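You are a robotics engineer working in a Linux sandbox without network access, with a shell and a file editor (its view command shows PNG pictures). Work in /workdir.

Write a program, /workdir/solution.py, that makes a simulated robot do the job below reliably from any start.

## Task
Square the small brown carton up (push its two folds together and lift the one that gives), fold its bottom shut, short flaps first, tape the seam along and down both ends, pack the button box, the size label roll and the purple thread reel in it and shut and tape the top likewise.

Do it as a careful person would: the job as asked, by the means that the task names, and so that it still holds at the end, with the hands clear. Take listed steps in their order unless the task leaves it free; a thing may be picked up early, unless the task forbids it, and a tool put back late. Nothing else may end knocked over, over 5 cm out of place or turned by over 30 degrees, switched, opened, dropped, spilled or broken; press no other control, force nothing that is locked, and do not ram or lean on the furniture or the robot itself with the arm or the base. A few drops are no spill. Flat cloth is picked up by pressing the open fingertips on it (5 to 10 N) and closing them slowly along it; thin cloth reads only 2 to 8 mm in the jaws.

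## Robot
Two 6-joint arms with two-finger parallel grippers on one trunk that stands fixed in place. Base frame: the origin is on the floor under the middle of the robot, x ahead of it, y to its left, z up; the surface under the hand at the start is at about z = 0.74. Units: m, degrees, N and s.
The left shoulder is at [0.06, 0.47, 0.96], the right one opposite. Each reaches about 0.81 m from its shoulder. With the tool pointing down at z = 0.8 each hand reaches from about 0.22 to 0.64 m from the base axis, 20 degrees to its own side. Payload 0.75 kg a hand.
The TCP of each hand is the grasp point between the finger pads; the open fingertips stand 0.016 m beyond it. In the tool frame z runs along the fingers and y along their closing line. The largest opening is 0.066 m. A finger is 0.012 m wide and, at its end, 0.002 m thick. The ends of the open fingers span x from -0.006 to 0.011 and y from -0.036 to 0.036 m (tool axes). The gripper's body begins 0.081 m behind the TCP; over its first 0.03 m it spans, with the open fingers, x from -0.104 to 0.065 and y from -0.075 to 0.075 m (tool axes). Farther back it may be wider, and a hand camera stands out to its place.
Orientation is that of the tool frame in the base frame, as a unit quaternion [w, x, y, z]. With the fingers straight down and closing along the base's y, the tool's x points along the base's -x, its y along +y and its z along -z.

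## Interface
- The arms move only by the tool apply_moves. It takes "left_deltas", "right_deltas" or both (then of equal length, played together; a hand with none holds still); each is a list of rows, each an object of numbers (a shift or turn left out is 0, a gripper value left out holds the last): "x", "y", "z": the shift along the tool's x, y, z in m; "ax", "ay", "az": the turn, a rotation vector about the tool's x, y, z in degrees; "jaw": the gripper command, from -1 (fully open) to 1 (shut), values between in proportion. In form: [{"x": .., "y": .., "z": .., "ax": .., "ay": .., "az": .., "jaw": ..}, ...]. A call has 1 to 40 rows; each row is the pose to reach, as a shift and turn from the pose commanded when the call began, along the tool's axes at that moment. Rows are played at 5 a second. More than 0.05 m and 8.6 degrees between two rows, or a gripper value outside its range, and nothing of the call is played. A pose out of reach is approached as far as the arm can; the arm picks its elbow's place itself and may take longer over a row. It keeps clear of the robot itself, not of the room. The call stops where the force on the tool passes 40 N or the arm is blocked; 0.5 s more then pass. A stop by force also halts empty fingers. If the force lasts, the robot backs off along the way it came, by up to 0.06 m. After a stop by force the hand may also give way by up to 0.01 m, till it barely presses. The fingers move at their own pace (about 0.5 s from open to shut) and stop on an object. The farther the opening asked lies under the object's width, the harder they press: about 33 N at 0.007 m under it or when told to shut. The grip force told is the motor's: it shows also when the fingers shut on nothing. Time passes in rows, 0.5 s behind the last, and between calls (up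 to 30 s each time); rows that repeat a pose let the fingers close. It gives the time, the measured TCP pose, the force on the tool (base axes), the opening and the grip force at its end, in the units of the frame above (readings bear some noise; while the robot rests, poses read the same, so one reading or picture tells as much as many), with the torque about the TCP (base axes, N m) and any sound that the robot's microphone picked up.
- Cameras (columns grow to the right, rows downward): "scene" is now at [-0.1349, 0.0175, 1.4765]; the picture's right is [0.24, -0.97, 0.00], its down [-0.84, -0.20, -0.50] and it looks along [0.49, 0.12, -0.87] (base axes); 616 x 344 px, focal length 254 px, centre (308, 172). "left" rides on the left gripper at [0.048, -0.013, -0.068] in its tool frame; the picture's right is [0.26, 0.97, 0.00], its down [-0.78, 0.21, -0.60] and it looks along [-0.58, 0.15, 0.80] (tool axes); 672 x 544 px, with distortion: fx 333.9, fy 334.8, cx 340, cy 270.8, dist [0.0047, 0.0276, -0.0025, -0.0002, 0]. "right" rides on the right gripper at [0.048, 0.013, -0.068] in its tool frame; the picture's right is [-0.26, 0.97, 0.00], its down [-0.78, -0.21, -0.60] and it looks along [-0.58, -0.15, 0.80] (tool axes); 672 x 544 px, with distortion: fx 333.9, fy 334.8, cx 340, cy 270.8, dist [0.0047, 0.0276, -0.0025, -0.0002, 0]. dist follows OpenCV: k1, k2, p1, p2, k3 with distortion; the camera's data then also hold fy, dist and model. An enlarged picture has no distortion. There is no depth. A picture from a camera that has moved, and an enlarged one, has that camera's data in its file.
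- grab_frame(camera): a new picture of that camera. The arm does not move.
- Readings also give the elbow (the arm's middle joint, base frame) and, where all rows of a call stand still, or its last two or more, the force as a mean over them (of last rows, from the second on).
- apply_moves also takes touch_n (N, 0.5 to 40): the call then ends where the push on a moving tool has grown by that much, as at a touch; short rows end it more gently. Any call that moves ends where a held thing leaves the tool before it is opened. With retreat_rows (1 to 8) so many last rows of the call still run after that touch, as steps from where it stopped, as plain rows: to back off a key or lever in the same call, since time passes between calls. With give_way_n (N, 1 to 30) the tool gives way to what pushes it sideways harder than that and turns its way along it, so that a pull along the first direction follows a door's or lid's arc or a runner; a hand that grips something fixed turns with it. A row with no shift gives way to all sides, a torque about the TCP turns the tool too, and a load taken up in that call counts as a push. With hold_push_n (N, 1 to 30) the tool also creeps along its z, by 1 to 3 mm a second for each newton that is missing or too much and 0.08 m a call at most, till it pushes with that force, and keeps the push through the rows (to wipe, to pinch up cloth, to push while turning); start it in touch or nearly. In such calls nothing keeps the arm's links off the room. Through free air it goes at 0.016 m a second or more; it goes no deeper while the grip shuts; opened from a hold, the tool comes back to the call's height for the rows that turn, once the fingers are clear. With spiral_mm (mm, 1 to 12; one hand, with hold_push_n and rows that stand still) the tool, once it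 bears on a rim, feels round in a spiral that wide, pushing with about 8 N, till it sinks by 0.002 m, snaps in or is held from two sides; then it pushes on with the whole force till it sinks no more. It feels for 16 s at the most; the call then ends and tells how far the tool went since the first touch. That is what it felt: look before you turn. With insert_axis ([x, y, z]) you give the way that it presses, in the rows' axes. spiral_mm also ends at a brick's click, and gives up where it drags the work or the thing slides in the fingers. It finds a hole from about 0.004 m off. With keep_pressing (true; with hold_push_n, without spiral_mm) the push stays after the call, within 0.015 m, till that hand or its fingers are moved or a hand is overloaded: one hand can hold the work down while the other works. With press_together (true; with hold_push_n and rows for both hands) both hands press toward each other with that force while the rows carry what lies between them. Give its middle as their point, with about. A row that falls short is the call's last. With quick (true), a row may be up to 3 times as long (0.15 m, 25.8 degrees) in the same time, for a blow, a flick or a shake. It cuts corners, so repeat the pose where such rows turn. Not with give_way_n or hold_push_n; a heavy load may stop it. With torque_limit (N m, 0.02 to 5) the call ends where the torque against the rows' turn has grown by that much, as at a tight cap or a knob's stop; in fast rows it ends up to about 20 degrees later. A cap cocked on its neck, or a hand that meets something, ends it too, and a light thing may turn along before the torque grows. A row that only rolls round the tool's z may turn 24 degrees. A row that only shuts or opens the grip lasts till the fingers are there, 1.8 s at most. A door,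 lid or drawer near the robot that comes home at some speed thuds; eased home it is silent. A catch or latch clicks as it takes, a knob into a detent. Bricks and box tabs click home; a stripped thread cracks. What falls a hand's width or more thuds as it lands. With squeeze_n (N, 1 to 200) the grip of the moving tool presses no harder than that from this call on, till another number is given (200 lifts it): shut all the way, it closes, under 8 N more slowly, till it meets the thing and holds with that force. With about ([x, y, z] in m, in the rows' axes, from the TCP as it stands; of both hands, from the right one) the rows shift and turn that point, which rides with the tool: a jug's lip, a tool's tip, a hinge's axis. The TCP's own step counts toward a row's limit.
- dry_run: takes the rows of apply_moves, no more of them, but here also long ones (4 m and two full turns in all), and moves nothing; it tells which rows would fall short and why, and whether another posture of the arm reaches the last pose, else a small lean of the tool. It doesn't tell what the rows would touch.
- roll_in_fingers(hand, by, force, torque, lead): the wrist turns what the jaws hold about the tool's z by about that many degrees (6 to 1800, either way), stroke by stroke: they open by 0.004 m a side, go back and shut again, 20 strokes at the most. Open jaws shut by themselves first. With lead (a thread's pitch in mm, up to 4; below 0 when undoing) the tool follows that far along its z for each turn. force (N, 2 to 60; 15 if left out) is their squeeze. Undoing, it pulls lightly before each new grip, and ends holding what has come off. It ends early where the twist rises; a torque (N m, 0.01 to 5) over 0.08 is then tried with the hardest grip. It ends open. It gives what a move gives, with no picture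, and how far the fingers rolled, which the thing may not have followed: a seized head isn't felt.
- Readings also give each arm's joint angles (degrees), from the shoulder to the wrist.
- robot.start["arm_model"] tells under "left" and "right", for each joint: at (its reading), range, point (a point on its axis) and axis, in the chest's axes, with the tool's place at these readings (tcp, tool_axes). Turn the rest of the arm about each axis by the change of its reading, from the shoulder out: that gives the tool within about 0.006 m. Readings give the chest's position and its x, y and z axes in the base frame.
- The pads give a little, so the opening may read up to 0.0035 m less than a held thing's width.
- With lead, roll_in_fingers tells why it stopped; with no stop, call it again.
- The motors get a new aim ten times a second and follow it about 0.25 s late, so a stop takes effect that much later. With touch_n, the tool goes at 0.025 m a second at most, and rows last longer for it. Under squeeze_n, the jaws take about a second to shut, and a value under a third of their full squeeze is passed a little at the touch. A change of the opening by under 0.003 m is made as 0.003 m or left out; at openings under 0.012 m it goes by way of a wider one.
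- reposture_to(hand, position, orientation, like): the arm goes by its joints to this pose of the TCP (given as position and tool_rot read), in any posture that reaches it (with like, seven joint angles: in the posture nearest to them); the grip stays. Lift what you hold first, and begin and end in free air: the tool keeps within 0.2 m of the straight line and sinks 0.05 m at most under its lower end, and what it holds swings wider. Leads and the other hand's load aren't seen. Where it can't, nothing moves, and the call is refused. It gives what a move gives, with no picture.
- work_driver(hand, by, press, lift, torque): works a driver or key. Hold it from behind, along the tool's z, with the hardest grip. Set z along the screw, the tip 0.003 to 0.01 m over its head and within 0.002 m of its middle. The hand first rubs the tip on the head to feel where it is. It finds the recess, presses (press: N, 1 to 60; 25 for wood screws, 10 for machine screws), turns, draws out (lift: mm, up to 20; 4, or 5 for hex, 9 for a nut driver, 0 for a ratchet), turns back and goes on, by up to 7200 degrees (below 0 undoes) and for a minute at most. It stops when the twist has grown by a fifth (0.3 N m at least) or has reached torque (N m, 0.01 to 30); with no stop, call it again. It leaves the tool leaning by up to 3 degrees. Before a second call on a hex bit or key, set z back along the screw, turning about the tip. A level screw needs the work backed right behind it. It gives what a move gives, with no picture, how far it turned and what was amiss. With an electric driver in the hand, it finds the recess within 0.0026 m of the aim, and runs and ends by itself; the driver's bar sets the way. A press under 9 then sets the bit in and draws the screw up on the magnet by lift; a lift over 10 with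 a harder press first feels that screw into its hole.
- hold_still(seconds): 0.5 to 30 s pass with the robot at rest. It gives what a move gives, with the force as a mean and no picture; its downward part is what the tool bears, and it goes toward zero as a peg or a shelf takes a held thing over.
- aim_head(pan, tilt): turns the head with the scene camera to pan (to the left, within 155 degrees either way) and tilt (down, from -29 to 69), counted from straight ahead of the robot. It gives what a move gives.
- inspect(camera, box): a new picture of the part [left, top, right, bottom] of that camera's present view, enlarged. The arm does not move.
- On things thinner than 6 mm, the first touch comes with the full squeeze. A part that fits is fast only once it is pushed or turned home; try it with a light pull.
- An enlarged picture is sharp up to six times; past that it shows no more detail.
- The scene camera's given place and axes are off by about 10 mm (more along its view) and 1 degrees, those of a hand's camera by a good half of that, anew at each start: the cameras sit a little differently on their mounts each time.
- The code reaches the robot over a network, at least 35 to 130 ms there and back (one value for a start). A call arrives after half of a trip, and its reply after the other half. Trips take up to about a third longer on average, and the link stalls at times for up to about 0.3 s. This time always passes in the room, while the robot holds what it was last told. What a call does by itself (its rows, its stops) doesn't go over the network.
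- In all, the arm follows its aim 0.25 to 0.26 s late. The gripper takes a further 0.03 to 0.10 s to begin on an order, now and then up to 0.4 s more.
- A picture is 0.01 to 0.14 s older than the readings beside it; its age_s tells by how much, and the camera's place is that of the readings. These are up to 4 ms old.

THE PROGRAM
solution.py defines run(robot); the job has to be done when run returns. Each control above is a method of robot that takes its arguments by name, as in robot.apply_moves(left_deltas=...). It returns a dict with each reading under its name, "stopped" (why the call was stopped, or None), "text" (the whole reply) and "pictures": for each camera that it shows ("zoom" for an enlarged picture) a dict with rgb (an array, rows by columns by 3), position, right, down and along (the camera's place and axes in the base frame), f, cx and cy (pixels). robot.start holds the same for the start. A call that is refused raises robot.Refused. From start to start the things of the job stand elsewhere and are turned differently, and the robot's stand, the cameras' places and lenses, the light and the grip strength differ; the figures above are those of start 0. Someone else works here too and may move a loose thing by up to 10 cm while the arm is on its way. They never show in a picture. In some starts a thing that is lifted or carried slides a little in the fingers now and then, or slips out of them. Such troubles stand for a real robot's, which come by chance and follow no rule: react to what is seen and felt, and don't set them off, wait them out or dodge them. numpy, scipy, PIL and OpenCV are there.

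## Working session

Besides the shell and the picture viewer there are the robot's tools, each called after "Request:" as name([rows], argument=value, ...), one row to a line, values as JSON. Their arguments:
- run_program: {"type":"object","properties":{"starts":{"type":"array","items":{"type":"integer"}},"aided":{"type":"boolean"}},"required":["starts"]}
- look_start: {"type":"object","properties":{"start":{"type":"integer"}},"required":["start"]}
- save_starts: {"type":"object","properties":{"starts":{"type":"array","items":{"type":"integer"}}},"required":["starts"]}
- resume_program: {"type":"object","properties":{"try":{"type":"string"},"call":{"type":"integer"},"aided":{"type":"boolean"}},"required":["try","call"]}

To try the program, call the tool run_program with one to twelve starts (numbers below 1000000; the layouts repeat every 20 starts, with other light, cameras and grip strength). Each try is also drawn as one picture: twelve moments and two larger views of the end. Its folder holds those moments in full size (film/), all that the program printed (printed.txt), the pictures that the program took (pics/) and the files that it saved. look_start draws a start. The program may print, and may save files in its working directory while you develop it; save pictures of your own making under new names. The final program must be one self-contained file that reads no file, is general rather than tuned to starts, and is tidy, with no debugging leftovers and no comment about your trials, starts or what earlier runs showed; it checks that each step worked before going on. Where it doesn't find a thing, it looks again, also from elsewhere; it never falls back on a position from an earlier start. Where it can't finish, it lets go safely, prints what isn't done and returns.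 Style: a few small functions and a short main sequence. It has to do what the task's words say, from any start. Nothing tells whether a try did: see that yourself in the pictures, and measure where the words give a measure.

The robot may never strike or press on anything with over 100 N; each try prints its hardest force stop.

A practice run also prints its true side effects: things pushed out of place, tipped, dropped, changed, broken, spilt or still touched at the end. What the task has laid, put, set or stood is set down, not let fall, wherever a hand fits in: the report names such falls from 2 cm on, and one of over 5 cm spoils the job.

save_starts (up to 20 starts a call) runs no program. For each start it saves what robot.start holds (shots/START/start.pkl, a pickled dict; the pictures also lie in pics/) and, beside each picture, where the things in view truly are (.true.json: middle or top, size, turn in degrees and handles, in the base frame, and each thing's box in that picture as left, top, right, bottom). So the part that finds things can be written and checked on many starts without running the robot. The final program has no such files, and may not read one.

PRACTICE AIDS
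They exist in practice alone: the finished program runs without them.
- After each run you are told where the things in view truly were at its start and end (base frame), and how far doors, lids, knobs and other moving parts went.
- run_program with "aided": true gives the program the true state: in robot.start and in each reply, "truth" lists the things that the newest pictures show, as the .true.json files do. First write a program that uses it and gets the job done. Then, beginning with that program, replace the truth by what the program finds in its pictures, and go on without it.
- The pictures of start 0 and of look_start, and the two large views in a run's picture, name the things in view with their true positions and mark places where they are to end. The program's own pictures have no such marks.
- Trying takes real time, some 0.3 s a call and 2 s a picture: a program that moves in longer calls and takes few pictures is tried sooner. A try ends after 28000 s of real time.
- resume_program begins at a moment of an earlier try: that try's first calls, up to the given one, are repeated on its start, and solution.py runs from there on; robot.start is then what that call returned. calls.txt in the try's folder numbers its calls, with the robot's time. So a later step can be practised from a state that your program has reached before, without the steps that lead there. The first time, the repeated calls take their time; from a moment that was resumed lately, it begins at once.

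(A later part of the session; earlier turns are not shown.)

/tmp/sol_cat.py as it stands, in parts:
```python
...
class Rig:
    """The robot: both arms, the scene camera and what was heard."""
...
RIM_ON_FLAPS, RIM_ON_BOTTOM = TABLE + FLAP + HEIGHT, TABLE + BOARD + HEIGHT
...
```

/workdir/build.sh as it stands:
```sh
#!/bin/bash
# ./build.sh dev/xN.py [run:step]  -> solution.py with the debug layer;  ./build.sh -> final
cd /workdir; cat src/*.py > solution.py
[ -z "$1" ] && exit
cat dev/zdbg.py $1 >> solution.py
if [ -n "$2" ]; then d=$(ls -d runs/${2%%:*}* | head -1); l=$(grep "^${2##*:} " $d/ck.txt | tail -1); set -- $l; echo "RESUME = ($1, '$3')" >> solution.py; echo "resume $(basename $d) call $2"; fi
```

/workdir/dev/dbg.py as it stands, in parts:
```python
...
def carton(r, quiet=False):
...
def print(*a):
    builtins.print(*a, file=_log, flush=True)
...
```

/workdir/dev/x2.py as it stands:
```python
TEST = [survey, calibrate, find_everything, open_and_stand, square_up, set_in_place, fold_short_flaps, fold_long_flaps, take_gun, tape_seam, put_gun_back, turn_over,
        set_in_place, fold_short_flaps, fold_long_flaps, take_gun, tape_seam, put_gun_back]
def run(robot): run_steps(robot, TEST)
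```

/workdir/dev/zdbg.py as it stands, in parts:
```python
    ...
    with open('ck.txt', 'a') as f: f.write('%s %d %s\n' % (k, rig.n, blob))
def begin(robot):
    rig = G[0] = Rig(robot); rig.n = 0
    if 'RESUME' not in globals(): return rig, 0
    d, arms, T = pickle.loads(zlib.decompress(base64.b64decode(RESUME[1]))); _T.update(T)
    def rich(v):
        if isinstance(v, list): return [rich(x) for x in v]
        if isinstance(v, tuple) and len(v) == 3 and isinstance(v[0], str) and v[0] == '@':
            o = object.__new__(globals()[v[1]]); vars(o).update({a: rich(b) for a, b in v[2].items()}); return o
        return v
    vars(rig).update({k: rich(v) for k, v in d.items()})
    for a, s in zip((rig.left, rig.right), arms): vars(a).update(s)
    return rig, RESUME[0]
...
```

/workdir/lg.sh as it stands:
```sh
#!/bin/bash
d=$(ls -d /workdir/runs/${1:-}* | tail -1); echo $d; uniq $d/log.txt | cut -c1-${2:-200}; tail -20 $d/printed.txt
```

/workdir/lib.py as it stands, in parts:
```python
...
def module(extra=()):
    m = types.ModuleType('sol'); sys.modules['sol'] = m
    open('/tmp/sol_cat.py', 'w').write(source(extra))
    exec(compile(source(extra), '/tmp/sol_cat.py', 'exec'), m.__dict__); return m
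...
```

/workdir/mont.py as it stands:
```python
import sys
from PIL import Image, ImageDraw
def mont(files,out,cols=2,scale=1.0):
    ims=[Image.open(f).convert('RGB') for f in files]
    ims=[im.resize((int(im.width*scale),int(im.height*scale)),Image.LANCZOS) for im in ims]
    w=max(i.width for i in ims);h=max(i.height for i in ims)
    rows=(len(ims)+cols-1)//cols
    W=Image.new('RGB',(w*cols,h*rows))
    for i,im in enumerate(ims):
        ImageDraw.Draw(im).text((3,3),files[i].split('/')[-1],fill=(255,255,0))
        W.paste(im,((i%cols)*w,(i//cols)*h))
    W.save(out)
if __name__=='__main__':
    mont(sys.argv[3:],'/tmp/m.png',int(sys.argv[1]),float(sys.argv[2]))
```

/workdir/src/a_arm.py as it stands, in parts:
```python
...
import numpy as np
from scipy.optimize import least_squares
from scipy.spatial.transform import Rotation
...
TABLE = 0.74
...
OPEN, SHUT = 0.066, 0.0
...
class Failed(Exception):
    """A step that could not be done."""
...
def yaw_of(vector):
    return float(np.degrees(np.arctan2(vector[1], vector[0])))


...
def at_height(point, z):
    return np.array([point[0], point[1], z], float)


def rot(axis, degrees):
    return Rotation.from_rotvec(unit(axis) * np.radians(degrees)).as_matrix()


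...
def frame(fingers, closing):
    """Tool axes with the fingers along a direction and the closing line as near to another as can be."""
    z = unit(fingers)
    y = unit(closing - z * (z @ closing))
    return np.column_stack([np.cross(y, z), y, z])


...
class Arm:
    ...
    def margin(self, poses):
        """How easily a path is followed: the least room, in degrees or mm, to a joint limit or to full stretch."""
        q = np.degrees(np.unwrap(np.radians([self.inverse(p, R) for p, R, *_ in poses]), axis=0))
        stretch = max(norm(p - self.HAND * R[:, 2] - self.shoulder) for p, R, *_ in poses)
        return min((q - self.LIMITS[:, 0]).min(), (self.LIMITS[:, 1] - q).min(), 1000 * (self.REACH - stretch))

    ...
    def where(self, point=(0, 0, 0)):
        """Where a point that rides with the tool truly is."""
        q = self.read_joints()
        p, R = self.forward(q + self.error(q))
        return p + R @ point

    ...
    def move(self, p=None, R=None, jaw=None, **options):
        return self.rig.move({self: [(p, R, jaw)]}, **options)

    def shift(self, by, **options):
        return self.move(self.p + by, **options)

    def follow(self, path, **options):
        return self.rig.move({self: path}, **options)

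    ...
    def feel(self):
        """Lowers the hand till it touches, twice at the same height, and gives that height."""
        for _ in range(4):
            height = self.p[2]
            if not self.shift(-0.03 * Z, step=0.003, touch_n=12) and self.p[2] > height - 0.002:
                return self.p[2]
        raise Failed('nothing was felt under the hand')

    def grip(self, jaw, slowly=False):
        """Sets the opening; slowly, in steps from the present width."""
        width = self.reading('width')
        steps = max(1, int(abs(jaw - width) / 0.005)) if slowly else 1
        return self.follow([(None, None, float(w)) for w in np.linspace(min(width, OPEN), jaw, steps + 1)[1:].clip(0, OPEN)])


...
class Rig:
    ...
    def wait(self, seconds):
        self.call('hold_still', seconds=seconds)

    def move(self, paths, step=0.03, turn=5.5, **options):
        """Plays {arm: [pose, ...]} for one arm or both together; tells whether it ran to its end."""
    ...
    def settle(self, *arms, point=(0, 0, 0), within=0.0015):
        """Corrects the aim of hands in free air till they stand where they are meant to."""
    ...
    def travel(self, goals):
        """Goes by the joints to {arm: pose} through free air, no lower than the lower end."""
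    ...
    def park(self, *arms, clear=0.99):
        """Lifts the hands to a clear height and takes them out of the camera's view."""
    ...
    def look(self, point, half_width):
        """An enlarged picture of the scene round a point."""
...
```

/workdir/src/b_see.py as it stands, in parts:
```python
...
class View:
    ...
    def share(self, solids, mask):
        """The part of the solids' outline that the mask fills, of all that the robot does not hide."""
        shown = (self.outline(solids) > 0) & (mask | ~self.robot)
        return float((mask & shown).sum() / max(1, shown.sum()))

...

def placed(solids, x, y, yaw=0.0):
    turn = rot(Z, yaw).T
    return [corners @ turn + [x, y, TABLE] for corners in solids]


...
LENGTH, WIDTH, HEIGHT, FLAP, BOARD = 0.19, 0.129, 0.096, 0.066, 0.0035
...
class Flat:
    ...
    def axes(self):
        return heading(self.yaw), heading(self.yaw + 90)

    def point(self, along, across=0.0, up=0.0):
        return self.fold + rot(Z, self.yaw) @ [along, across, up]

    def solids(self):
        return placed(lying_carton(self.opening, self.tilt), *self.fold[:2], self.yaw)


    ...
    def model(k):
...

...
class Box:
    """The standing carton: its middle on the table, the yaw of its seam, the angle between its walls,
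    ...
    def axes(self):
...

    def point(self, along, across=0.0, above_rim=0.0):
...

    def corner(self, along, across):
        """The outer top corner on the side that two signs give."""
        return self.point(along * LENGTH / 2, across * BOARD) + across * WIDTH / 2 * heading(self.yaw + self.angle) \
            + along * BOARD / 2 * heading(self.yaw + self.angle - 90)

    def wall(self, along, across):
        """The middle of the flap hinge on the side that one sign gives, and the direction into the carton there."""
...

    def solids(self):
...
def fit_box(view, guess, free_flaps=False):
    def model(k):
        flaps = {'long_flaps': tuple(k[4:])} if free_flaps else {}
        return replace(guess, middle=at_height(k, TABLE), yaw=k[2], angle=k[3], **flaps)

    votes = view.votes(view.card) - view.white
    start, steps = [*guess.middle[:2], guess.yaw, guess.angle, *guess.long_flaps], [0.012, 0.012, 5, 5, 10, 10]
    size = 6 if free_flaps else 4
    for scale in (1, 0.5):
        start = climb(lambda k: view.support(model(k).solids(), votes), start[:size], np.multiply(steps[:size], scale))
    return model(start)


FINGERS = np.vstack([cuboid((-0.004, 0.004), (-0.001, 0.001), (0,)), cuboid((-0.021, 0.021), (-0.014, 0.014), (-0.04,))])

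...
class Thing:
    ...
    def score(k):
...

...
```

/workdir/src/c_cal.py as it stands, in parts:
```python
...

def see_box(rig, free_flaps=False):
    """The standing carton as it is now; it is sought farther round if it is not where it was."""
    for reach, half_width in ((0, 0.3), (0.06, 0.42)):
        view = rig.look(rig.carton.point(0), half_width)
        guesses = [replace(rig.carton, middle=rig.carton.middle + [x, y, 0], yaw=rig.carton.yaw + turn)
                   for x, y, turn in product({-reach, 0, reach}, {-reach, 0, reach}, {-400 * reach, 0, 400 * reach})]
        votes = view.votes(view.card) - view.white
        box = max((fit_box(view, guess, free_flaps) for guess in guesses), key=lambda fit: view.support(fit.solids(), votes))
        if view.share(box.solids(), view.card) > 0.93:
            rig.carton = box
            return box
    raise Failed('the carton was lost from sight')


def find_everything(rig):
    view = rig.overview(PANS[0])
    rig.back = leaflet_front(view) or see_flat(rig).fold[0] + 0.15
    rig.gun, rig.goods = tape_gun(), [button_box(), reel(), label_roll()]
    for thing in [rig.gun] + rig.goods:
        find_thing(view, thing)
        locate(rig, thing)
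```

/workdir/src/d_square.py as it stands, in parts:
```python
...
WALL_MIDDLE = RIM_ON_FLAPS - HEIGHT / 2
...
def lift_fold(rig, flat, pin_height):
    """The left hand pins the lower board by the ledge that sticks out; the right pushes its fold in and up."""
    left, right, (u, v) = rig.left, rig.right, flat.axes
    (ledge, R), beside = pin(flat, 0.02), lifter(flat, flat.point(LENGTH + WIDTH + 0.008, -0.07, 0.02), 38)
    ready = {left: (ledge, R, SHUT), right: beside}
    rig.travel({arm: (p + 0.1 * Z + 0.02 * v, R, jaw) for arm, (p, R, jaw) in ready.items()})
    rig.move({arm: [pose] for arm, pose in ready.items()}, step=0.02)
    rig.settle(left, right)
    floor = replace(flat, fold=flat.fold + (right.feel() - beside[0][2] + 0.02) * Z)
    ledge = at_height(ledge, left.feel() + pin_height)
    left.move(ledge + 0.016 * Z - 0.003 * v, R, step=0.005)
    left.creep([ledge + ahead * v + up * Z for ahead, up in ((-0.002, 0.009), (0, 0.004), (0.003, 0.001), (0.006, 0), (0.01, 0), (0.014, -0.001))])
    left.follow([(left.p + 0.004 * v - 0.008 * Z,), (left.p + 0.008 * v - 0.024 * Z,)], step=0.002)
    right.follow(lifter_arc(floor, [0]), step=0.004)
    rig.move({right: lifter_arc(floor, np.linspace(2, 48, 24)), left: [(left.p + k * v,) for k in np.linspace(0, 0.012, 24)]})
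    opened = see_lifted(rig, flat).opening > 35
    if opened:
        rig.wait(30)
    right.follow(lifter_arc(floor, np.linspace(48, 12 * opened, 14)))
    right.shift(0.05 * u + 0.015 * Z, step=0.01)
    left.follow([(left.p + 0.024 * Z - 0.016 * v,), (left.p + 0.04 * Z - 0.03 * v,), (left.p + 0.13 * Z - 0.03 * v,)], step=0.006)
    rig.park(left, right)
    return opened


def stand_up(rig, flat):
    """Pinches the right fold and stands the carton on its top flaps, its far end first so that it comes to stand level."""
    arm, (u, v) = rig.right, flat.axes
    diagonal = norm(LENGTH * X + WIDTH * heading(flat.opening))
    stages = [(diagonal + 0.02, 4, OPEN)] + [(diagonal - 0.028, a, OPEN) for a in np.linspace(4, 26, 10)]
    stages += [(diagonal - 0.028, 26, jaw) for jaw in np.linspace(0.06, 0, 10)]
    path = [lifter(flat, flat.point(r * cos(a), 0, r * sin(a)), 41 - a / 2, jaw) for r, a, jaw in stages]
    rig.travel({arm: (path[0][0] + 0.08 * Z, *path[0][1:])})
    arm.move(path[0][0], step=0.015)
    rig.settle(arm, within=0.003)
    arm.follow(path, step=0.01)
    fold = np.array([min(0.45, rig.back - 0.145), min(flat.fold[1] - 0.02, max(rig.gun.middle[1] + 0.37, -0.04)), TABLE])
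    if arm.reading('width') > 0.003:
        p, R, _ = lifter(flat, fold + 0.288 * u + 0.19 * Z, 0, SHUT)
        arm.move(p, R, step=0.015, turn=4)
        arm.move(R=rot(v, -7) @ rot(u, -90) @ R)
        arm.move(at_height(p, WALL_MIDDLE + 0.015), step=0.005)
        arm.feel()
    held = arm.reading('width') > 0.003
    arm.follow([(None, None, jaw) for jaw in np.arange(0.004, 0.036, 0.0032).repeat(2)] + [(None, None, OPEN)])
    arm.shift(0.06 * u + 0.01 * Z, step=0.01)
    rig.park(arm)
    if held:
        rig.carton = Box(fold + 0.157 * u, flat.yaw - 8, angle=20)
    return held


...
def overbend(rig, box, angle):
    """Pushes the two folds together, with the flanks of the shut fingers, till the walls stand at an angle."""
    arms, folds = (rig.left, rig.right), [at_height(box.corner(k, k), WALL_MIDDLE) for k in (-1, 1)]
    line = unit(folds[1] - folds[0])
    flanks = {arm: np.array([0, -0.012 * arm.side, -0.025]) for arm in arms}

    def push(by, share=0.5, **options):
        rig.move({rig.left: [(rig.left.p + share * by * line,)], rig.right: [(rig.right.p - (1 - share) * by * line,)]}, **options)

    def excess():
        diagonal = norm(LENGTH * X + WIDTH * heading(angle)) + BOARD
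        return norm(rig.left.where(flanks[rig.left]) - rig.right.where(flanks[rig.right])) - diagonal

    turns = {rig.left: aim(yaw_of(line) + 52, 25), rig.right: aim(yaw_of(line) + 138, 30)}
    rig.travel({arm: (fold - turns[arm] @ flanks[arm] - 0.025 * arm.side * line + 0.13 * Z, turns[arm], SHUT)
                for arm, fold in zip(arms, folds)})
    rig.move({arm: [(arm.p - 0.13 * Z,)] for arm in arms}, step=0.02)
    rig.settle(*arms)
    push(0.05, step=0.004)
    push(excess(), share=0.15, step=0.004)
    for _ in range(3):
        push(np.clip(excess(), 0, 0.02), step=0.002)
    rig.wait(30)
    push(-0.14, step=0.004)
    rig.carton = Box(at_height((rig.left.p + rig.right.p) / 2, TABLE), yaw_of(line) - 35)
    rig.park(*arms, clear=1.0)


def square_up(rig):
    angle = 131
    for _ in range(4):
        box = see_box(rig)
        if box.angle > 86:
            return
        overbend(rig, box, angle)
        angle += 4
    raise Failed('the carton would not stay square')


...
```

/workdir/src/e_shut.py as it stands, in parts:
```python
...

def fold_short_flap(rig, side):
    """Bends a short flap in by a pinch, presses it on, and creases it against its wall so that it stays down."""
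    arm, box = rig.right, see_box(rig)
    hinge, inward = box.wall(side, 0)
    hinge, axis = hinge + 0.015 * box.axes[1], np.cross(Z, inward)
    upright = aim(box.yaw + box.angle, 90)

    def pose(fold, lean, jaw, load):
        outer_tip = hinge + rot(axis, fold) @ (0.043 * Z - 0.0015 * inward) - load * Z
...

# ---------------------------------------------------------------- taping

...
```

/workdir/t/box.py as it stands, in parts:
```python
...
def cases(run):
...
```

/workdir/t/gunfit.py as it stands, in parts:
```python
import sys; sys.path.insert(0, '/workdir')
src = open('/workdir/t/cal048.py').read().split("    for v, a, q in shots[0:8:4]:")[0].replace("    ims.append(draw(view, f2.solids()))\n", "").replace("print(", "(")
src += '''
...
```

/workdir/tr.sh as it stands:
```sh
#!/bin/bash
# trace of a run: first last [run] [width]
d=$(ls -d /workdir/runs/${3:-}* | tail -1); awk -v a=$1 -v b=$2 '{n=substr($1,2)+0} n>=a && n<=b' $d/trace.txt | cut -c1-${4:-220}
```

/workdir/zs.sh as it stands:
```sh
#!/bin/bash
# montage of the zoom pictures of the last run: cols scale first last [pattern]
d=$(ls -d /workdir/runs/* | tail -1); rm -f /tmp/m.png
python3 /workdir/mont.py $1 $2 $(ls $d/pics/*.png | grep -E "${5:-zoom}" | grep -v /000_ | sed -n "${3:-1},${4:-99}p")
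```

View /tmp/m.png

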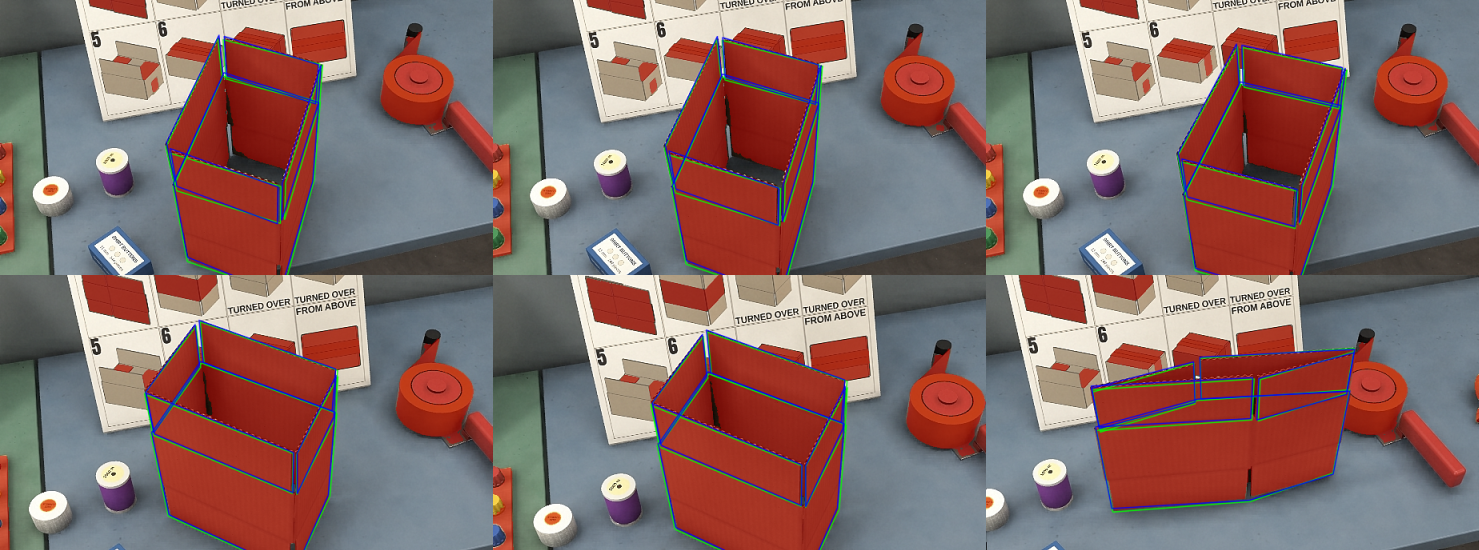

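```bash
cd /workdir; python3 - <<'E'
s=open('src/d_square.py').read()
s=s.replace("""    if opened:
        rig.wait(30)
""","")
s=s.replace("""        arm.move(R=rot(v, -7) @ rot(u, -90) @ R)
        arm.move(at_height(p, WALL_MIDDLE + 0.015), step=0.005)
        arm.feel()
""","""        arm.move(R=rot(v, -5) @ rot(u, -90) @ R)
        arm.move(at_height(p, WALL_MIDDLE - 0.012), step=0.004)
""")
s=s.replace("flat.yaw - 8, angle=20)","flat.yaw - 7, angle=13)")
s=s.replace("""    push(-0.14, step=0.004)
    rig.carton = Box(at_height((rig.left.p + rig.right.p) / 2, TABLE), yaw_of(line) - 35)
""","""    rig.carton = Box(at_height(sum(arm.where(flanks[arm]) for arm in arms) / 2, TABLE), yaw_of(line) - 37)
    push(-0.14, step=0.004)
""")
s=s.replace("        angle += 4\n","        angle += 3\n").replace("    angle = 131\n","    angle = 128\n")
open('src/d_square.py','w').write(s)

s=open('src/e_shut.py').read()
a=s.index("def fold_short_flap("); b=s.index("# ---------------------------------------------------------------- taping")
s=s[:a]+'''def bend_flap(rig, hinge, inward, lean, fold):
    """Pinches a flap, bends it in by a lean of the hand, and presses it on with the outer fingertip; gives the hand's axes."""
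    arm, axis = rig.right, np.cross(Z, inward)
    # fold, lean, jaw and how far below the flap the hand aims
    stages = [(0, 0, 0, 0.002), (lean, lean, 0, 0.01), (lean + 4, lean, 0.008, 0.01), (lean + 17, lean - 6, 0.04, 0.009), (fold, 0, 0.04, 0.005)]
    stages = np.vstack([np.linspace(a, b, count + 1)[1:] for a, b, count in zip(stages, stages[1:], (11, 1, 4, 10))])

    def path(upright):
        return [(hinge + rot(axis, a) @ (0.043 * Z - 0.0015 * inward) - load * Z + rot(axis, b) @ inward * jaw / 2, rot(axis, b) @ upright, jaw)
                for a, b, jaw, load in stages]

    upright = max((frame(-Z, k * inward) for k in (1, -1)), key=lambda R: arm.margin(path(R)))
    rig.travel({arm: (hinge + 0.1 * Z, upright, 0.045)})
    arm.move(hinge + 0.043 * Z, step=0.012)
    rig.settle(arm)
    arm.grip(SHUT, slowly=True)
    arm.follow(path(upright), step=0.01, turn=6)


def fold_short_flap(rig, side):
    """Bends a short flap in and creases it against its wall, so that it stays down."""
    arm, box = rig.right, see_box(rig)
    hinge, inward = box.wall(side, 0)
    hinge = hinge + 0.015 * box.axes[1]
    bend_flap(rig, hinge, inward, 58, 115)
    arm.shift(0.06 * Z, step=0.008)
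    astride = hinge + 0.012 * inward
    arm.move(astride + 0.045 * Z, jaw=OPEN)
    rig.settle(arm)
    arm.move(astride - 0.034 * Z, step=0.008)
    rig.settle(arm)
    arm.grip(0.03, slowly=True)
    rig.wait(30)
    arm.grip(0.05, slowly=True)
    arm.shift(0.07 * Z, step=0.004)
    rig.carton = box.with_flap('short_flaps', side, 90)
    rig.park(arm, clear=box.rim + FLAP + 0.03)


def fold_short_flaps(rig):
    for side in (-1, 1):
        fold_short_flap(rig, side)


def fold_long_flap(rig, side):
    box = see_box(rig)
    bend_flap(rig, *box.wall(0, side), 40, 105)
    rig.wait(15)
    rig.right.shift(0.08 * Z, step=0.005)
    rig.carton = box.with_flap('long_flaps', side, 55)
    rig.park(rig.right, clear=box.rim + FLAP + 0.03)


def fold_long_flaps(rig):
    for side in (1, -1):
        fold_long_flap(rig, side)


'''+s[b:]
open('src/e_shut.py','w').write(s)

s=open('src/b_see.py').read()
s=s.replace('''    def corner(self, along, across):''','''    def with_flap(self, kind, side, fold):
        return replace(self, **{kind: tuple(fold if k == side else old for k, old in zip((-1, 1), getattr(self, kind)))})

    def corner(self, along, across):''')
open('src/b_see.py','w').write(s)

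s=open('src/c_cal.py').read()
a=s.index("def see_box("); b=s.index("def find_everything")
s=s[:a]+'''def see_box(rig, free_flaps=False):
    """The standing carton as it is now; it is sought farther round if it is not where it was."""
    for reach, half_width in ((0.03, 0.36), (0.12, 0.5)):
        old, view = rig.carton, rig.look(rig.carton.point(0, 0, -0.03), half_width)
        votes, shifts = view.votes(view.card) - view.white, np.arange(-reach, reach + 0.01, 0.03)

        def support(box):
            return view.support(box.solids(), votes)

        guesses = [max((replace(old, middle=old.middle + [x, y, 0], yaw=old.yaw + turn) for x, y in product(shifts, shifts)), key=support)
                   for turn in (0, -15, 15, -35, 35)]
        box = max((fit_box(view, guess, free_flaps) for guess in guesses), key=support)
        if view.share(box.solids(), view.card) > 0.93:
            rig.carton = box
            return box
    raise Failed('the carton was lost from sight')


'''+s[b:]
open('src/c_cal.py','w').write(s)
s=open('src/a_arm.py').read()
s=s.replace("""        return self.follow([(None, None, float(w)) for w in np.linspace(min(width, OPEN), jaw, steps + 1)[1:].clip(0, OPEN)])""","""        if not self.follow([(None, None, float(w)) for w in np.linspace(min(width, OPEN), jaw, steps + 1)[1:].clip(0, OPEN)]):
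            self.move(jaw=jaw)""")
open('src/a_arm.py','w').write(s)
E
python3 fake2.py dev/x2.py | grep -v open_and; cat > t/boxt.py <<'E'
import sys,time; sys.path.insert(0,'/workdir/t'); from box import *
class R_: pass
rng=np.random.default_rng(0)
for n,v,b in cases(sys.argv[1]):
    out=''
    for k in range(3):
        rig=R_(); rig.look=lambda *a: v; rig.carton=replace(b,middle=b.middle+[*rng.normal(0,.025,2),0],yaw=b.yaw+rng.normal(0,12),angle=b.angle+rng.normal(0,6)); t=time.time()
        f=see_box(rig); out+=' | %s %.0f %.0f sh%.2f %.1fs'%((1000*(f.middle-b.middle)[:2]).round(),f.yaw-b.yaw,f.angle-b.angle,v.share(f.solids(),v.card),time.time()-t)
    print(n,out)
E
python3 t/boxt.py 054
```

```text
t=986
park                 L reach          -4 lay 13 @L reach | lays 13 lines L reach
7fold_long_flaps     R q5             -7 lay 11 @991 | lays 0,2,4,6,7,9,10,11,15,17,18,19 lines 991
8take_gun            R BOX             6 lay 3 @T1070 | lays 1,3,7,16 lines T1070
8take_gun            R q5~0            5 lay 6 @T1062 | lays 6,11,19 lines 1063,1067,T1062,T1070
9tape_seam           L reach          -0 lay 6 @1095 | lays 6 lines 1095
10put_gun_back       R q5~0            5 lay 6 @1083 | lays 6,11,19 lines 1078,1083,P1084,T1077
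11turn_over          L thread reel     4 lay 13 @1152 | lays 13,17 lines 1151,1152
14fold_long_flaps    R q5             -1 lay 11 @991 | lays 11,19 lines 991
15take_gun           R q5~0            5 lay 6 @1067 | lays 6,11,19 lines 1063,1067,T1062,T1070
16tape_seam          L q2             -2 lay 6 @1091 | lays 1,3,5,6,8,12,13,14 lines 1091,1095
17put_gun_back       R q5~0            5 lay 6 @1083 | lays 6,11,19 lines 1078,1083,P1084,T1077
185  | [2. 0.] 0 -1 sh0.93 0.6s | [-1.  2.] 0 -3 sh0.94 0.8s | [-1.  1.] 0 -3 sh0.94 0.7s
163  | [2. 0.] 0 -3 sh0.98 0.5s | [ 3. -0.] 0 -2 sh0.98 0.6s | [1. 1.] -0 -4 sh0.98 0.5s
143  | [2. 1.] -0 -4 sh0.98 0.5s | [-0.  2.] -0 -5 sh0.98 0.5s | [-1.  2.] -1 -5 sh0.98 0.5s
142  | [10. -3.] 2 8 sh0.97 0.5s | [11. -4.] 3 11 sh0.97 0.6s | [1. 2.] -0 -5 sh0.98 0.6s
131  | [-1.  3.] -0 -6 sh0.99 0.4s | [ 4. -0.] 0 -2 sh0.98 0.6s | [3. 0.] 1 -1 sh0.98 0.6s
119  | [2. 0.] -1 2 sh0.99 0.5s | [ 3. -0.] -0 2 sh0.99 0.5s | [ 3. -1.] 1 1 sh0.99 0.5s
118  | [ 3. -0.] -0 1 sh0.99 0.5s | [ 3. -1.] -0 1 sh0.99 0.6s | [ 3. -1.] 0 1 sh0.99 0.5s
101  | [2. 0.] -1 -2 sh0.99 0.6s | [2. 0.] -1 -1 sh0.99 0.5s | [2. 0.] -1 -2 sh0.99 0.6s
```

```bash
cd /workdir; python3 - <<'E'
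s=open('src/b_see.py').read()
a=s.index("    for scale in (1, 0.5):"); b=s.index("FINGERS = np.vstack")
s=s[:a]+'''    return model(slide(lambda k: view.support(model(k).solids(), votes), start[:size], steps[:size]))


'''+s[b:]
s=s.replace('''def placed(solids''','''def slide(score, start, steps):
    """Like climb, for a score whose peak is a slanting ridge."""
    x = np.zeros(len(start))
    for size in (1, 0.5, -0.3):
        simplex = x + size * np.vstack([0 * x, np.eye(len(x))])
        x = minimize(lambda k: -score(start + k * steps), x, method='Nelder-Mead',
                     options={'initial_simplex': simplex, 'xatol': 0.03, 'fatol': np.inf}).x
    return start + x * steps


def placed(solids''')
open('src/b_see.py','w').write(s)
s=open('src/a_arm.py').read()
s=s.replace("import least_squares","import least_squares, minimize")
open('src/a_arm.py','w').write(s)
s=open('src/c_cal.py').read()
s=s.replace("view.share(box.solids(), view.card) > 0.93","view.share(box.solids(), view.card) > 0.87")
open('src/c_cal.py','w').write(s)
E
python3 t/boxt.py 054
```

```text
185  | [-1.  2.] 0 -3 sh0.94 0.7s | [-1.  2.] 0 -3 sh0.94 0.7s | [-1.  2.] 0 -3 sh0.94 0.7s
163  | [2. 1.] -0 -3 sh0.98 0.7s | [2. 0.] 0 -2 sh0.98 0.7s | [2. 0.] -0 -3 sh0.98 0.7s
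143  | [2. 1.] -0 -4 sh0.98 0.6s | [3. 1.] -0 -4 sh0.98 0.6s | [2. 1.] -0 -4 sh0.98 0.6s
142  | [3. 0.] -0 -3 sh0.98 0.6s | [3. 0.] -0 -3 sh0.98 0.7s | [4. 0.] -0 -2 sh0.98 0.7s
131  | [4. 1.] 0 -2 sh0.98 0.6s | [3. 1.] -0 -3 sh0.98 0.6s | [3. 1.] 0 -2 sh0.98 0.6s
119  | [ 3. -0.] -0 2 sh0.99 0.6s | [ 3. -0.] -1 2 sh0.99 0.6s | [ 2. -0.] -0 2 sh0.99 0.8s
118  | [ 3. -0.] -1 2 sh0.99 0.7s | [ 3. -1.] 0 2 sh0.99 0.7s | [ 3. -0.] -1 2 sh0.99 0.7s
101  | [2. 0.] -1 -2 sh0.99 0.7s | [2. 1.] -1 -2 sh0.99 0.7s | [2. 0.] -1 -2 sh0.99 0.7s
```

```bash
cd /workdir; python3 - <<'E'
s=open('src/e_shut.py').read()
a=s.index("def bend_flap("); b=s.index("def fold_short_flap(")
s=s[:a]+'''def bending_path(hinge, inward, upright, lean, fold):
    """The hand first leans over with the pinched flap, then opens and presses it on with the outer fingertip."""
    axis = np.cross(Z, inward)
    # fold, lean, jaw and how far below the flap the hand aims
    keys = [(0, 0, 0, 0.002), (lean, lean, 0, 0.01), (lean + 4, lean, 0.008, 0.01), (lean + 17, lean - 6, 0.04, 0.009), (fold, 0, 0.04, 0.005)]
    stages = np.vstack([np.linspace(a, b, count + 1)[1:] for a, b, count in zip(keys, keys[1:], (11, 1, 4, 10))])
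    return [(hinge + rot(axis, a) @ (0.043 * Z - 0.0015 * inward) - load * Z + rot(axis, b) @ inward * jaw / 2, rot(axis, b) @ upright, jaw)
            for a, b, jaw, load in stages]


def bend_flap(rig, hinge, inward, lean, fold):
    arm = rig.right
    ways = [(R, bending_path(hinge, inward, R, lean - less, fold))
            for less in (0, 3, 6, 9) for R in (frame(-Z, inward), frame(-Z, -inward))]
    upright, path = max(ways, key=lambda way: min(0, arm.margin(way[1])))
    rig.travel({arm: (hinge + 0.1 * Z, upright, 0.045)})
    arm.move(hinge + 0.043 * Z, step=0.012)
    rig.settle(arm)
    arm.grip(SHUT, slowly=True)
    arm.follow(path, step=0.01, turn=6)


'''+s[b:]
open('src/e_shut.py','w').write(s)
E
python3 - <<'E'
import sys; sys.path.insert(0,'/workdir'); from lib import *
S=module(); globals().update({k:v for k,v in vars(S).items() if not k.startswith('__')})
class Rb: start=pickle.load(open('/workdir/shots/0/start.pkl','rb'))
rig=Rig(Rb)
for rim in (RIM_ON_FLAPS,RIM_ON_BOTTOM):
 for mid in ((.41,-.13),(.375,-.155),(.375,-.11)):
  b=Box(np.array([*mid,TABLE]),-33,rim=rim)
  for w,lean,f in (((-1,0),58,115),((1,0),58,115),((0,1),40,105),((0,-1),40,105),((0,-1),31,105)):
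    h,i=b.wall(*w); print(w,[(round(rig.right.margin(bending_path(h,i,R,lean,f))),round(yaw_of(-R[:,0]))) for R in (frame(-Z,i),frame(-Z,-i))],end=' ')
  print()
E
```

```text
(-1, 0) [(0, -123), (25, 57)] (1, 0) [(35, 57), (-33, -123)] (0, 1) [(15, 147), (15, -33)] (0, -1) [(-9, -33), (-9, 147)] (0, -1) [(8, -33), (8, 147)] 
(-1, 0) [(-1, -123), (32, 57)] (1, 0) [(42, 57), (-38, -123)] (0, 1) [(12, 147), (12, -33)] (0, -1) [(6, -33), (6, 147)] (0, -1) [(17, -33), (17, 147)] 
(-1, 0) [(-5, -123), (29, 57)] (1, 0) [(35, 57), (-35, -123)] (0, 1) [(12, 147), (12, -33)] (0, -1) [(-5, -33), (-5, 147)] (0, -1) [(10, -33), (10, 147)] 
(-1, 0) [(1, -123), (19, 57)] (1, 0) [(29, 57), (-40, -123)] (0, 1) [(7, 147), (7, -33)] (0, -1) [(2, -33), (2, 147)] (0, -1) [(18, -33), (18, 147)] 
(-1, 0) [(0, -123), (27, 57)] (1, 0) [(34, 57), (-46, -123)] (0, 1) [(4, 147), (4, -33)] (0, -1) [(15, -33), (15, 147)] (0, -1) [(26, -33), (26, 147)] 
(-1, 0) [(-4, -123), (23, 57)] (1, 0) [(28, 57), (-42, -123)] (0, 1) [(3, 147), (3, -33)] (0, -1) [(5, -33), (5, 147)] (0, -1) [(20, -33), (20, 147)] 
```

```bash
cd /workdir; python3 - <<'E'
s=open('src/e_shut.py').read()
a=s.index("    ways = [(R, bending_path"); b=s.index("    rig.travel({arm: (hinge + 0.1 * Z, upright")
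s=s[:a]+'''    upright = max((frame(-Z, k * inward) for k in (1, -1)), key=lambda R: arm.margin(bending_path(hinge, inward, R, 25, fold)))
    path = max((bending_path(hinge, inward, upright, lean - less, fold) for less in (0, 3, 6, 9)), key=lambda way: min(0, arm.margin(way)))
'''+s[b:]
open('src/e_shut.py','w').write(s)
E
python3 fake2.py dev/x2.py 6,1,12 | grep fold; ./build.sh dev/x2.py 054:7
```

```text
resume 054_start6 call 184
```

Request:
resume_program(try="054_start6", call=184, aided=true)

```text
start 6: the program crashed; ended at 468 s after 0 calls; force stops 0; side effects: none; picture: runs/055_start6/film.png
truly, at the start (base frame, m): small brown carton middle [0.477, -0.115, 0.742], turned -90.0 degrees; button box middle [0.369, 0.05, 0.756], turned -152.0 degrees; small brown carton inside top [0.435, -0.115, 0.808], turned -90.0 degrees; size label roll middle [0.498, 0.131, 0.755], turned 73.0 degrees; purple thread reel middle [0.507, 0.04, 0.769], turned -40.0 degrees; small brown carton left bottom flap middle [0.4, -0.085, 0.748], turned to 0.0 degrees (shut 90.0, open 0.0); small brown carton front bottom flap middle [0.396, -0.115, 0.742], turned to 0.0 degrees (shut 90.0, open 0.0); small brown carton back bottom flap middle [0.396, -0.245, 0.75], turned to 0.0 degrees (shut 90.0, open 0.0); green thumb knob middle [0.449, 0.21, 0.757], turned -90.0 degrees; small brown carton left wall middle [0.477, -0.085, 0.748], turned to 2.0 degrees (shut 90.0, open 0.0); blue thumb knob middle [0.501, 0.21, 0.757], turned -90.0 degrees; tension spring middle [0.449, 0.26, 0.757], turned -90.0 degrees; small brown carton back wall middle [0.477, -0.245, 0.75], turned to 178.0 degrees (shut 90.0, open 0.0); tension spring middle [0.501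, 0.26, 0.757], turned -90.0 degrees; yellow thumb knob middle [0.553, 0.21, 0.757], turned -90.0 degrees; spring peg board middle [0.527, 0.235, 0.747], turned -90.0 degrees
truly, at the end (base frame, m): small brown carton middle [0.352, -0.181, 0.854], turned -42.0 degrees; button box middle [0.369, 0.05, 0.756], turned -152.0 degrees; small brown carton inside top [0.397, -0.131, 0.896], turned -42.0 degrees; size label roll middle [0.498, 0.131, 0.755], turned 73.0 degrees; purple thread reel middle [0.507, 0.04, 0.769], turned -40.0 degrees; tension spring middle [0.449, 0.26, 0.757], turned -90.0 degrees; eyelet bar middle [0.462, 0.44, 0.75], turned -88.0 degrees; small brown carton front bottom flap middle [0.352, -0.181, 0.935], turned to -1.3 degrees (shut 90.0, open 0.0); green thumb knob middle [0.449, 0.21, 0.757], turned -90.0 degrees; blue thumb knob middle [0.501, 0.21, 0.757], turned -90.0 degrees; red tape gun middle [0.527, -0.456, 0.769], turned 10.0 degrees; spring peg board middle [0.527, 0.235, 0.747], turned -90.0 degrees; small brown carton right bottom flap middle [0.445, -0.175, 0.9], turned to 86.6 degrees (shut 90.0, open 0.0)
truly, parts that move: small brown carton left bottom flap turns from 90 (shut) to 0 (open) degrees: 0 at the start, 0 to 146.6 on the way, 88.4 at the end; small brown carton front bottom flap turns from 90 (shut) to 0 (open) degrees: 0 at the start, -1.8 to 0 on the way, -1.3 at the end; small brown carton back bottom flap turns from 90 (shut) to 0 (open) degrees: 0 at the start, -1.3 to 1.1 on the way, 0.1 at the end; small brown carton left wall turns from 90 (shut) to 0 (open) degrees: 2 at the start, 2 to 135 on the way, 89 at the end; small brown carton back wall turns from 90 (shut) to 0 (open) degrees: 178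 at the start, 45 to 178 on the way, 91 at the end; small brown carton right bottom flap turns from 90 (shut) to 0 (open) degrees: -0 at the start, -1.4 to 144 on the way, 86.6 at the end; small brown carton right wall turns from 90 (shut) to 0 (open) degrees: 2 at the start, 2 to 135 on the way, 89 at the end; small brown carton back top flap turns from 90 (shut) to 0 (open) degrees: 0 at the start, 0 to 3 on the way, 1 at the end
Traceback (most recent call last):
  File "solution.py", line 1276, in run
    def run(robot): run_steps(robot, TEST)
                    ~~~~~~~~~^^^^^^^^^^^^^
  File "solution.py", line 1220, in run_steps
    rig, first = begin(robot)
                 ~~~~~^^^^^^^
  File "solution.py", line 1208, in begin
    rig = G[0] = Rig(robot); rig.n = 0
                 ~~~^^^^^^^
  File "solution.py", line 265, in __init__
    self.camera_error, self.colour_gain, self.scene = np.zeros(6), np.ones(3), robot.start['pictures']['scene']
                                                                               ~~~~~~~~~~~~~~~~~~~~~~~^^^^^^^^^
KeyError: 'scene'
```

```bash
cd /workdir; ./lg.sh | head -60; ./tr.sh 185 275 "" 175 | grep -v "park\|look\|travel\|settle"; ./zs.sh 4 0.6 1 12
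```

```text
/workdir/runs/055_start6
Traceback (most recent call last):
  File "solution.py", line 1276, in run
    def run(robot): run_steps(robot, TEST)
                    ~~~~~~~~~^^^^^^^^^^^^^
  File "solution.py", line 1220, in run_steps
    rig, first = begin(robot)
                 ~~~~~^^^^^^^
  File "solution.py", line 1208, in begin
    rig = G[0] = Rig(robot); rig.n = 0
                 ~~~^^^^^^^
  File "solution.py", line 265, in __init__
    self.camera_error, self.colour_gain, self.scene = np.zeros(6), np.ones(3), robot.start['pictures']['scene']
                                                                               ~~~~~~~~~~~~~~~~~~~~~~~^^^^^^^^^
KeyError: 'scene'ls: cannot access '/workdir/runs/055_start6/pics/*.png': No such file or directory
Traceback (most recent call last):
  File "/workdir/mont.py", line 14, in <module>
    mont(sys.argv[3:],'/tmp/m.png',int(sys.argv[1]),float(sys.argv[2]))
    ~~~~^^^^^^^^^^^^^^^^^^^^^^^^^^^^^^^^^^^^^^^^^^^^^^^^^^^^^^^^^^^^^^^
  File "/workdir/mont.py", line 6, in mont
    w=max(i.width for i in ims);h=max(i.height for i in ims)
ValueError: max() iterable argument is empty
```

View /tmp/m.png

```text
The path /tmp/m.png does not exist. Please provide a valid path.
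```

```bash
cd /workdir; python3 - <<'E'
s=open('dev/zdbg.py').read()
s=s.replace("def begin(robot):\n","def begin(robot):\n    robot.start.setdefault('pictures', {}).setdefault('scene', None)\n")
open('dev/zdbg.py','w').write(s)
E
./build.sh dev/x2.py 054:7
```

```text
resume 054_start6 call 184
```

Request:
resume_program(try="054_start6", call=184, aided=true)

```text
start 6: the program ran to its end; ended at 737 s after 83 calls; force stops 0; side effects: parcel front bottom is still touched; picture: runs/056_start6/film.png
truly, at the start (base frame, m): small brown carton middle [0.477, -0.115, 0.742], turned -90.0 degrees; button box middle [0.369, 0.05, 0.756], turned -152.0 degrees; small brown carton inside top [0.435, -0.115, 0.808], turned -90.0 degrees; size label roll middle [0.498, 0.131, 0.755], turned 73.0 degrees; purple thread reel middle [0.507, 0.04, 0.769], turned -40.0 degrees; small brown carton left bottom flap middle [0.4, -0.085, 0.748], turned to 0.0 degrees (shut 90.0, open 0.0); small brown carton front bottom flap middle [0.396, -0.115, 0.742], turned to 0.0 degrees (shut 90.0, open 0.0); small brown carton back bottom flap middle [0.396, -0.245, 0.75], turned to 0.0 degrees (shut 90.0, open 0.0); green thumb knob middle [0.449, 0.21, 0.757], turned -90.0 degrees; small brown carton left wall middle [0.477, -0.085, 0.748], turned to 2.0 degrees (shut 90.0, open 0.0); blue thumb knob middle [0.501, 0.21, 0.757], turned -90.0 degrees; tension spring middle [0.449, 0.26, 0.757], turned -90.0 degrees; small brown carton back wall middle [0.477, -0.245, 0.75], turned to 178.0 degrees (shut 90.0, open 0.0); tension spring middle [0.501, 0.26, 0.757], turned -90.0 degrees; yellow thumb knob middle [0.553, 0.21, 0.757], turned -90.0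 degrees; spring peg board middle [0.527, 0.235, 0.747], turned -90.0 degrees
truly, at the end (base frame, m): small brown carton middle [0.242, 0.371, 0.957], turned -39.0 degrees; button box middle [0.396, 0.129, 0.756], turned 115.0 degrees; small brown carton inside top [0.305, 0.41, 0.985], turned -39.0 degrees; size label roll middle [0.498, 0.131, 0.755], turned 73.0 degrees; purple thread reel middle [0.507, 0.04, 0.769], turned -40.0 degrees; small brown carton front bottom flap middle [0.287, 0.341, 1.019], turned to -2.2 degrees (shut 90.0, open 0.0); small brown carton left bottom flap middle [0.27, 0.438, 1.029], turned to 88.1 degrees (shut 90.0, open 0.0); small brown carton left wall middle [0.226, 0.471, 1.017], turned to 89.1 degrees (shut 90.0, open 0.0); small brown carton back bottom flap middle [0.345, 0.432, 1.002], turned to 52.2 degrees (shut 90.0, open 0.0); small brown carton right bottom flap middle [0.345, 0.378, 0.946], turned to 87.3 degrees (shut 90.0, open 0.0); small brown carton front top flap middle [0.197, 0.4, 0.896], turned to -0.2 degrees (shut 90.0, open 0.0); small brown carton left top flap middle [0.184, 0.498, 0.958], turned to 1.2 degrees (shut 90.0, open 0.0); small brown carton back top flap middle [0.276, 0.504, 0.888], turned to 6.1 degrees (shut 90.0, open 0.0); tension spring middle [0.449, 0.26, 0.757], turned -90.0 degrees; eyelet bar middle [0.462, 0.44, 0.75], turned -88.0 degrees; green thumb knob middle [0.449, 0.21, 0.757], turned -90.0 degrees
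truly, parts that move: small brown carton left bottom flap turns from 90 (shut) to 0 (open) degrees: 0 at the start, 0 to 103.1 on the way, 88.1 at the end; small brown carton front bottom flap turns from 90 (shut) to 0 (open) degrees: 0 at the start, -2.2 to 14.3 on the way, -2.2 at the end; small brown carton back bottom flap turns from 90 (shut) to 0 (open) degrees: 0 at the start, -1.2 to 90.4 on the way, 52.2 at the end; small brown carton left wall turns from 90 (shut) to 0 (open) degrees: 2 at the start, 2 to 89.8 on the way, 89.1 at the end; small brown carton back wall turns from 90 (shut) to 0 (open) degrees: 178 at the start, 90.2 to 178 on the way, 90.9 at the end; small brown carton right bottom flap turns from 90 (shut) to 0 (open) degrees: 86.6 at the start, 86.3 to 90 on the way, 87.3 at the end; small brown carton right wall turns from 90 (shut) to 0 (open) degrees: 89 at the start, 87 to 89.8 on the way, 89.1 at the end; small brown carton back top flap turns from 90 (shut) to 0 (open) degrees: 1 at the start, -0.5 to 12.6 on the way, 6.1 at the end
```

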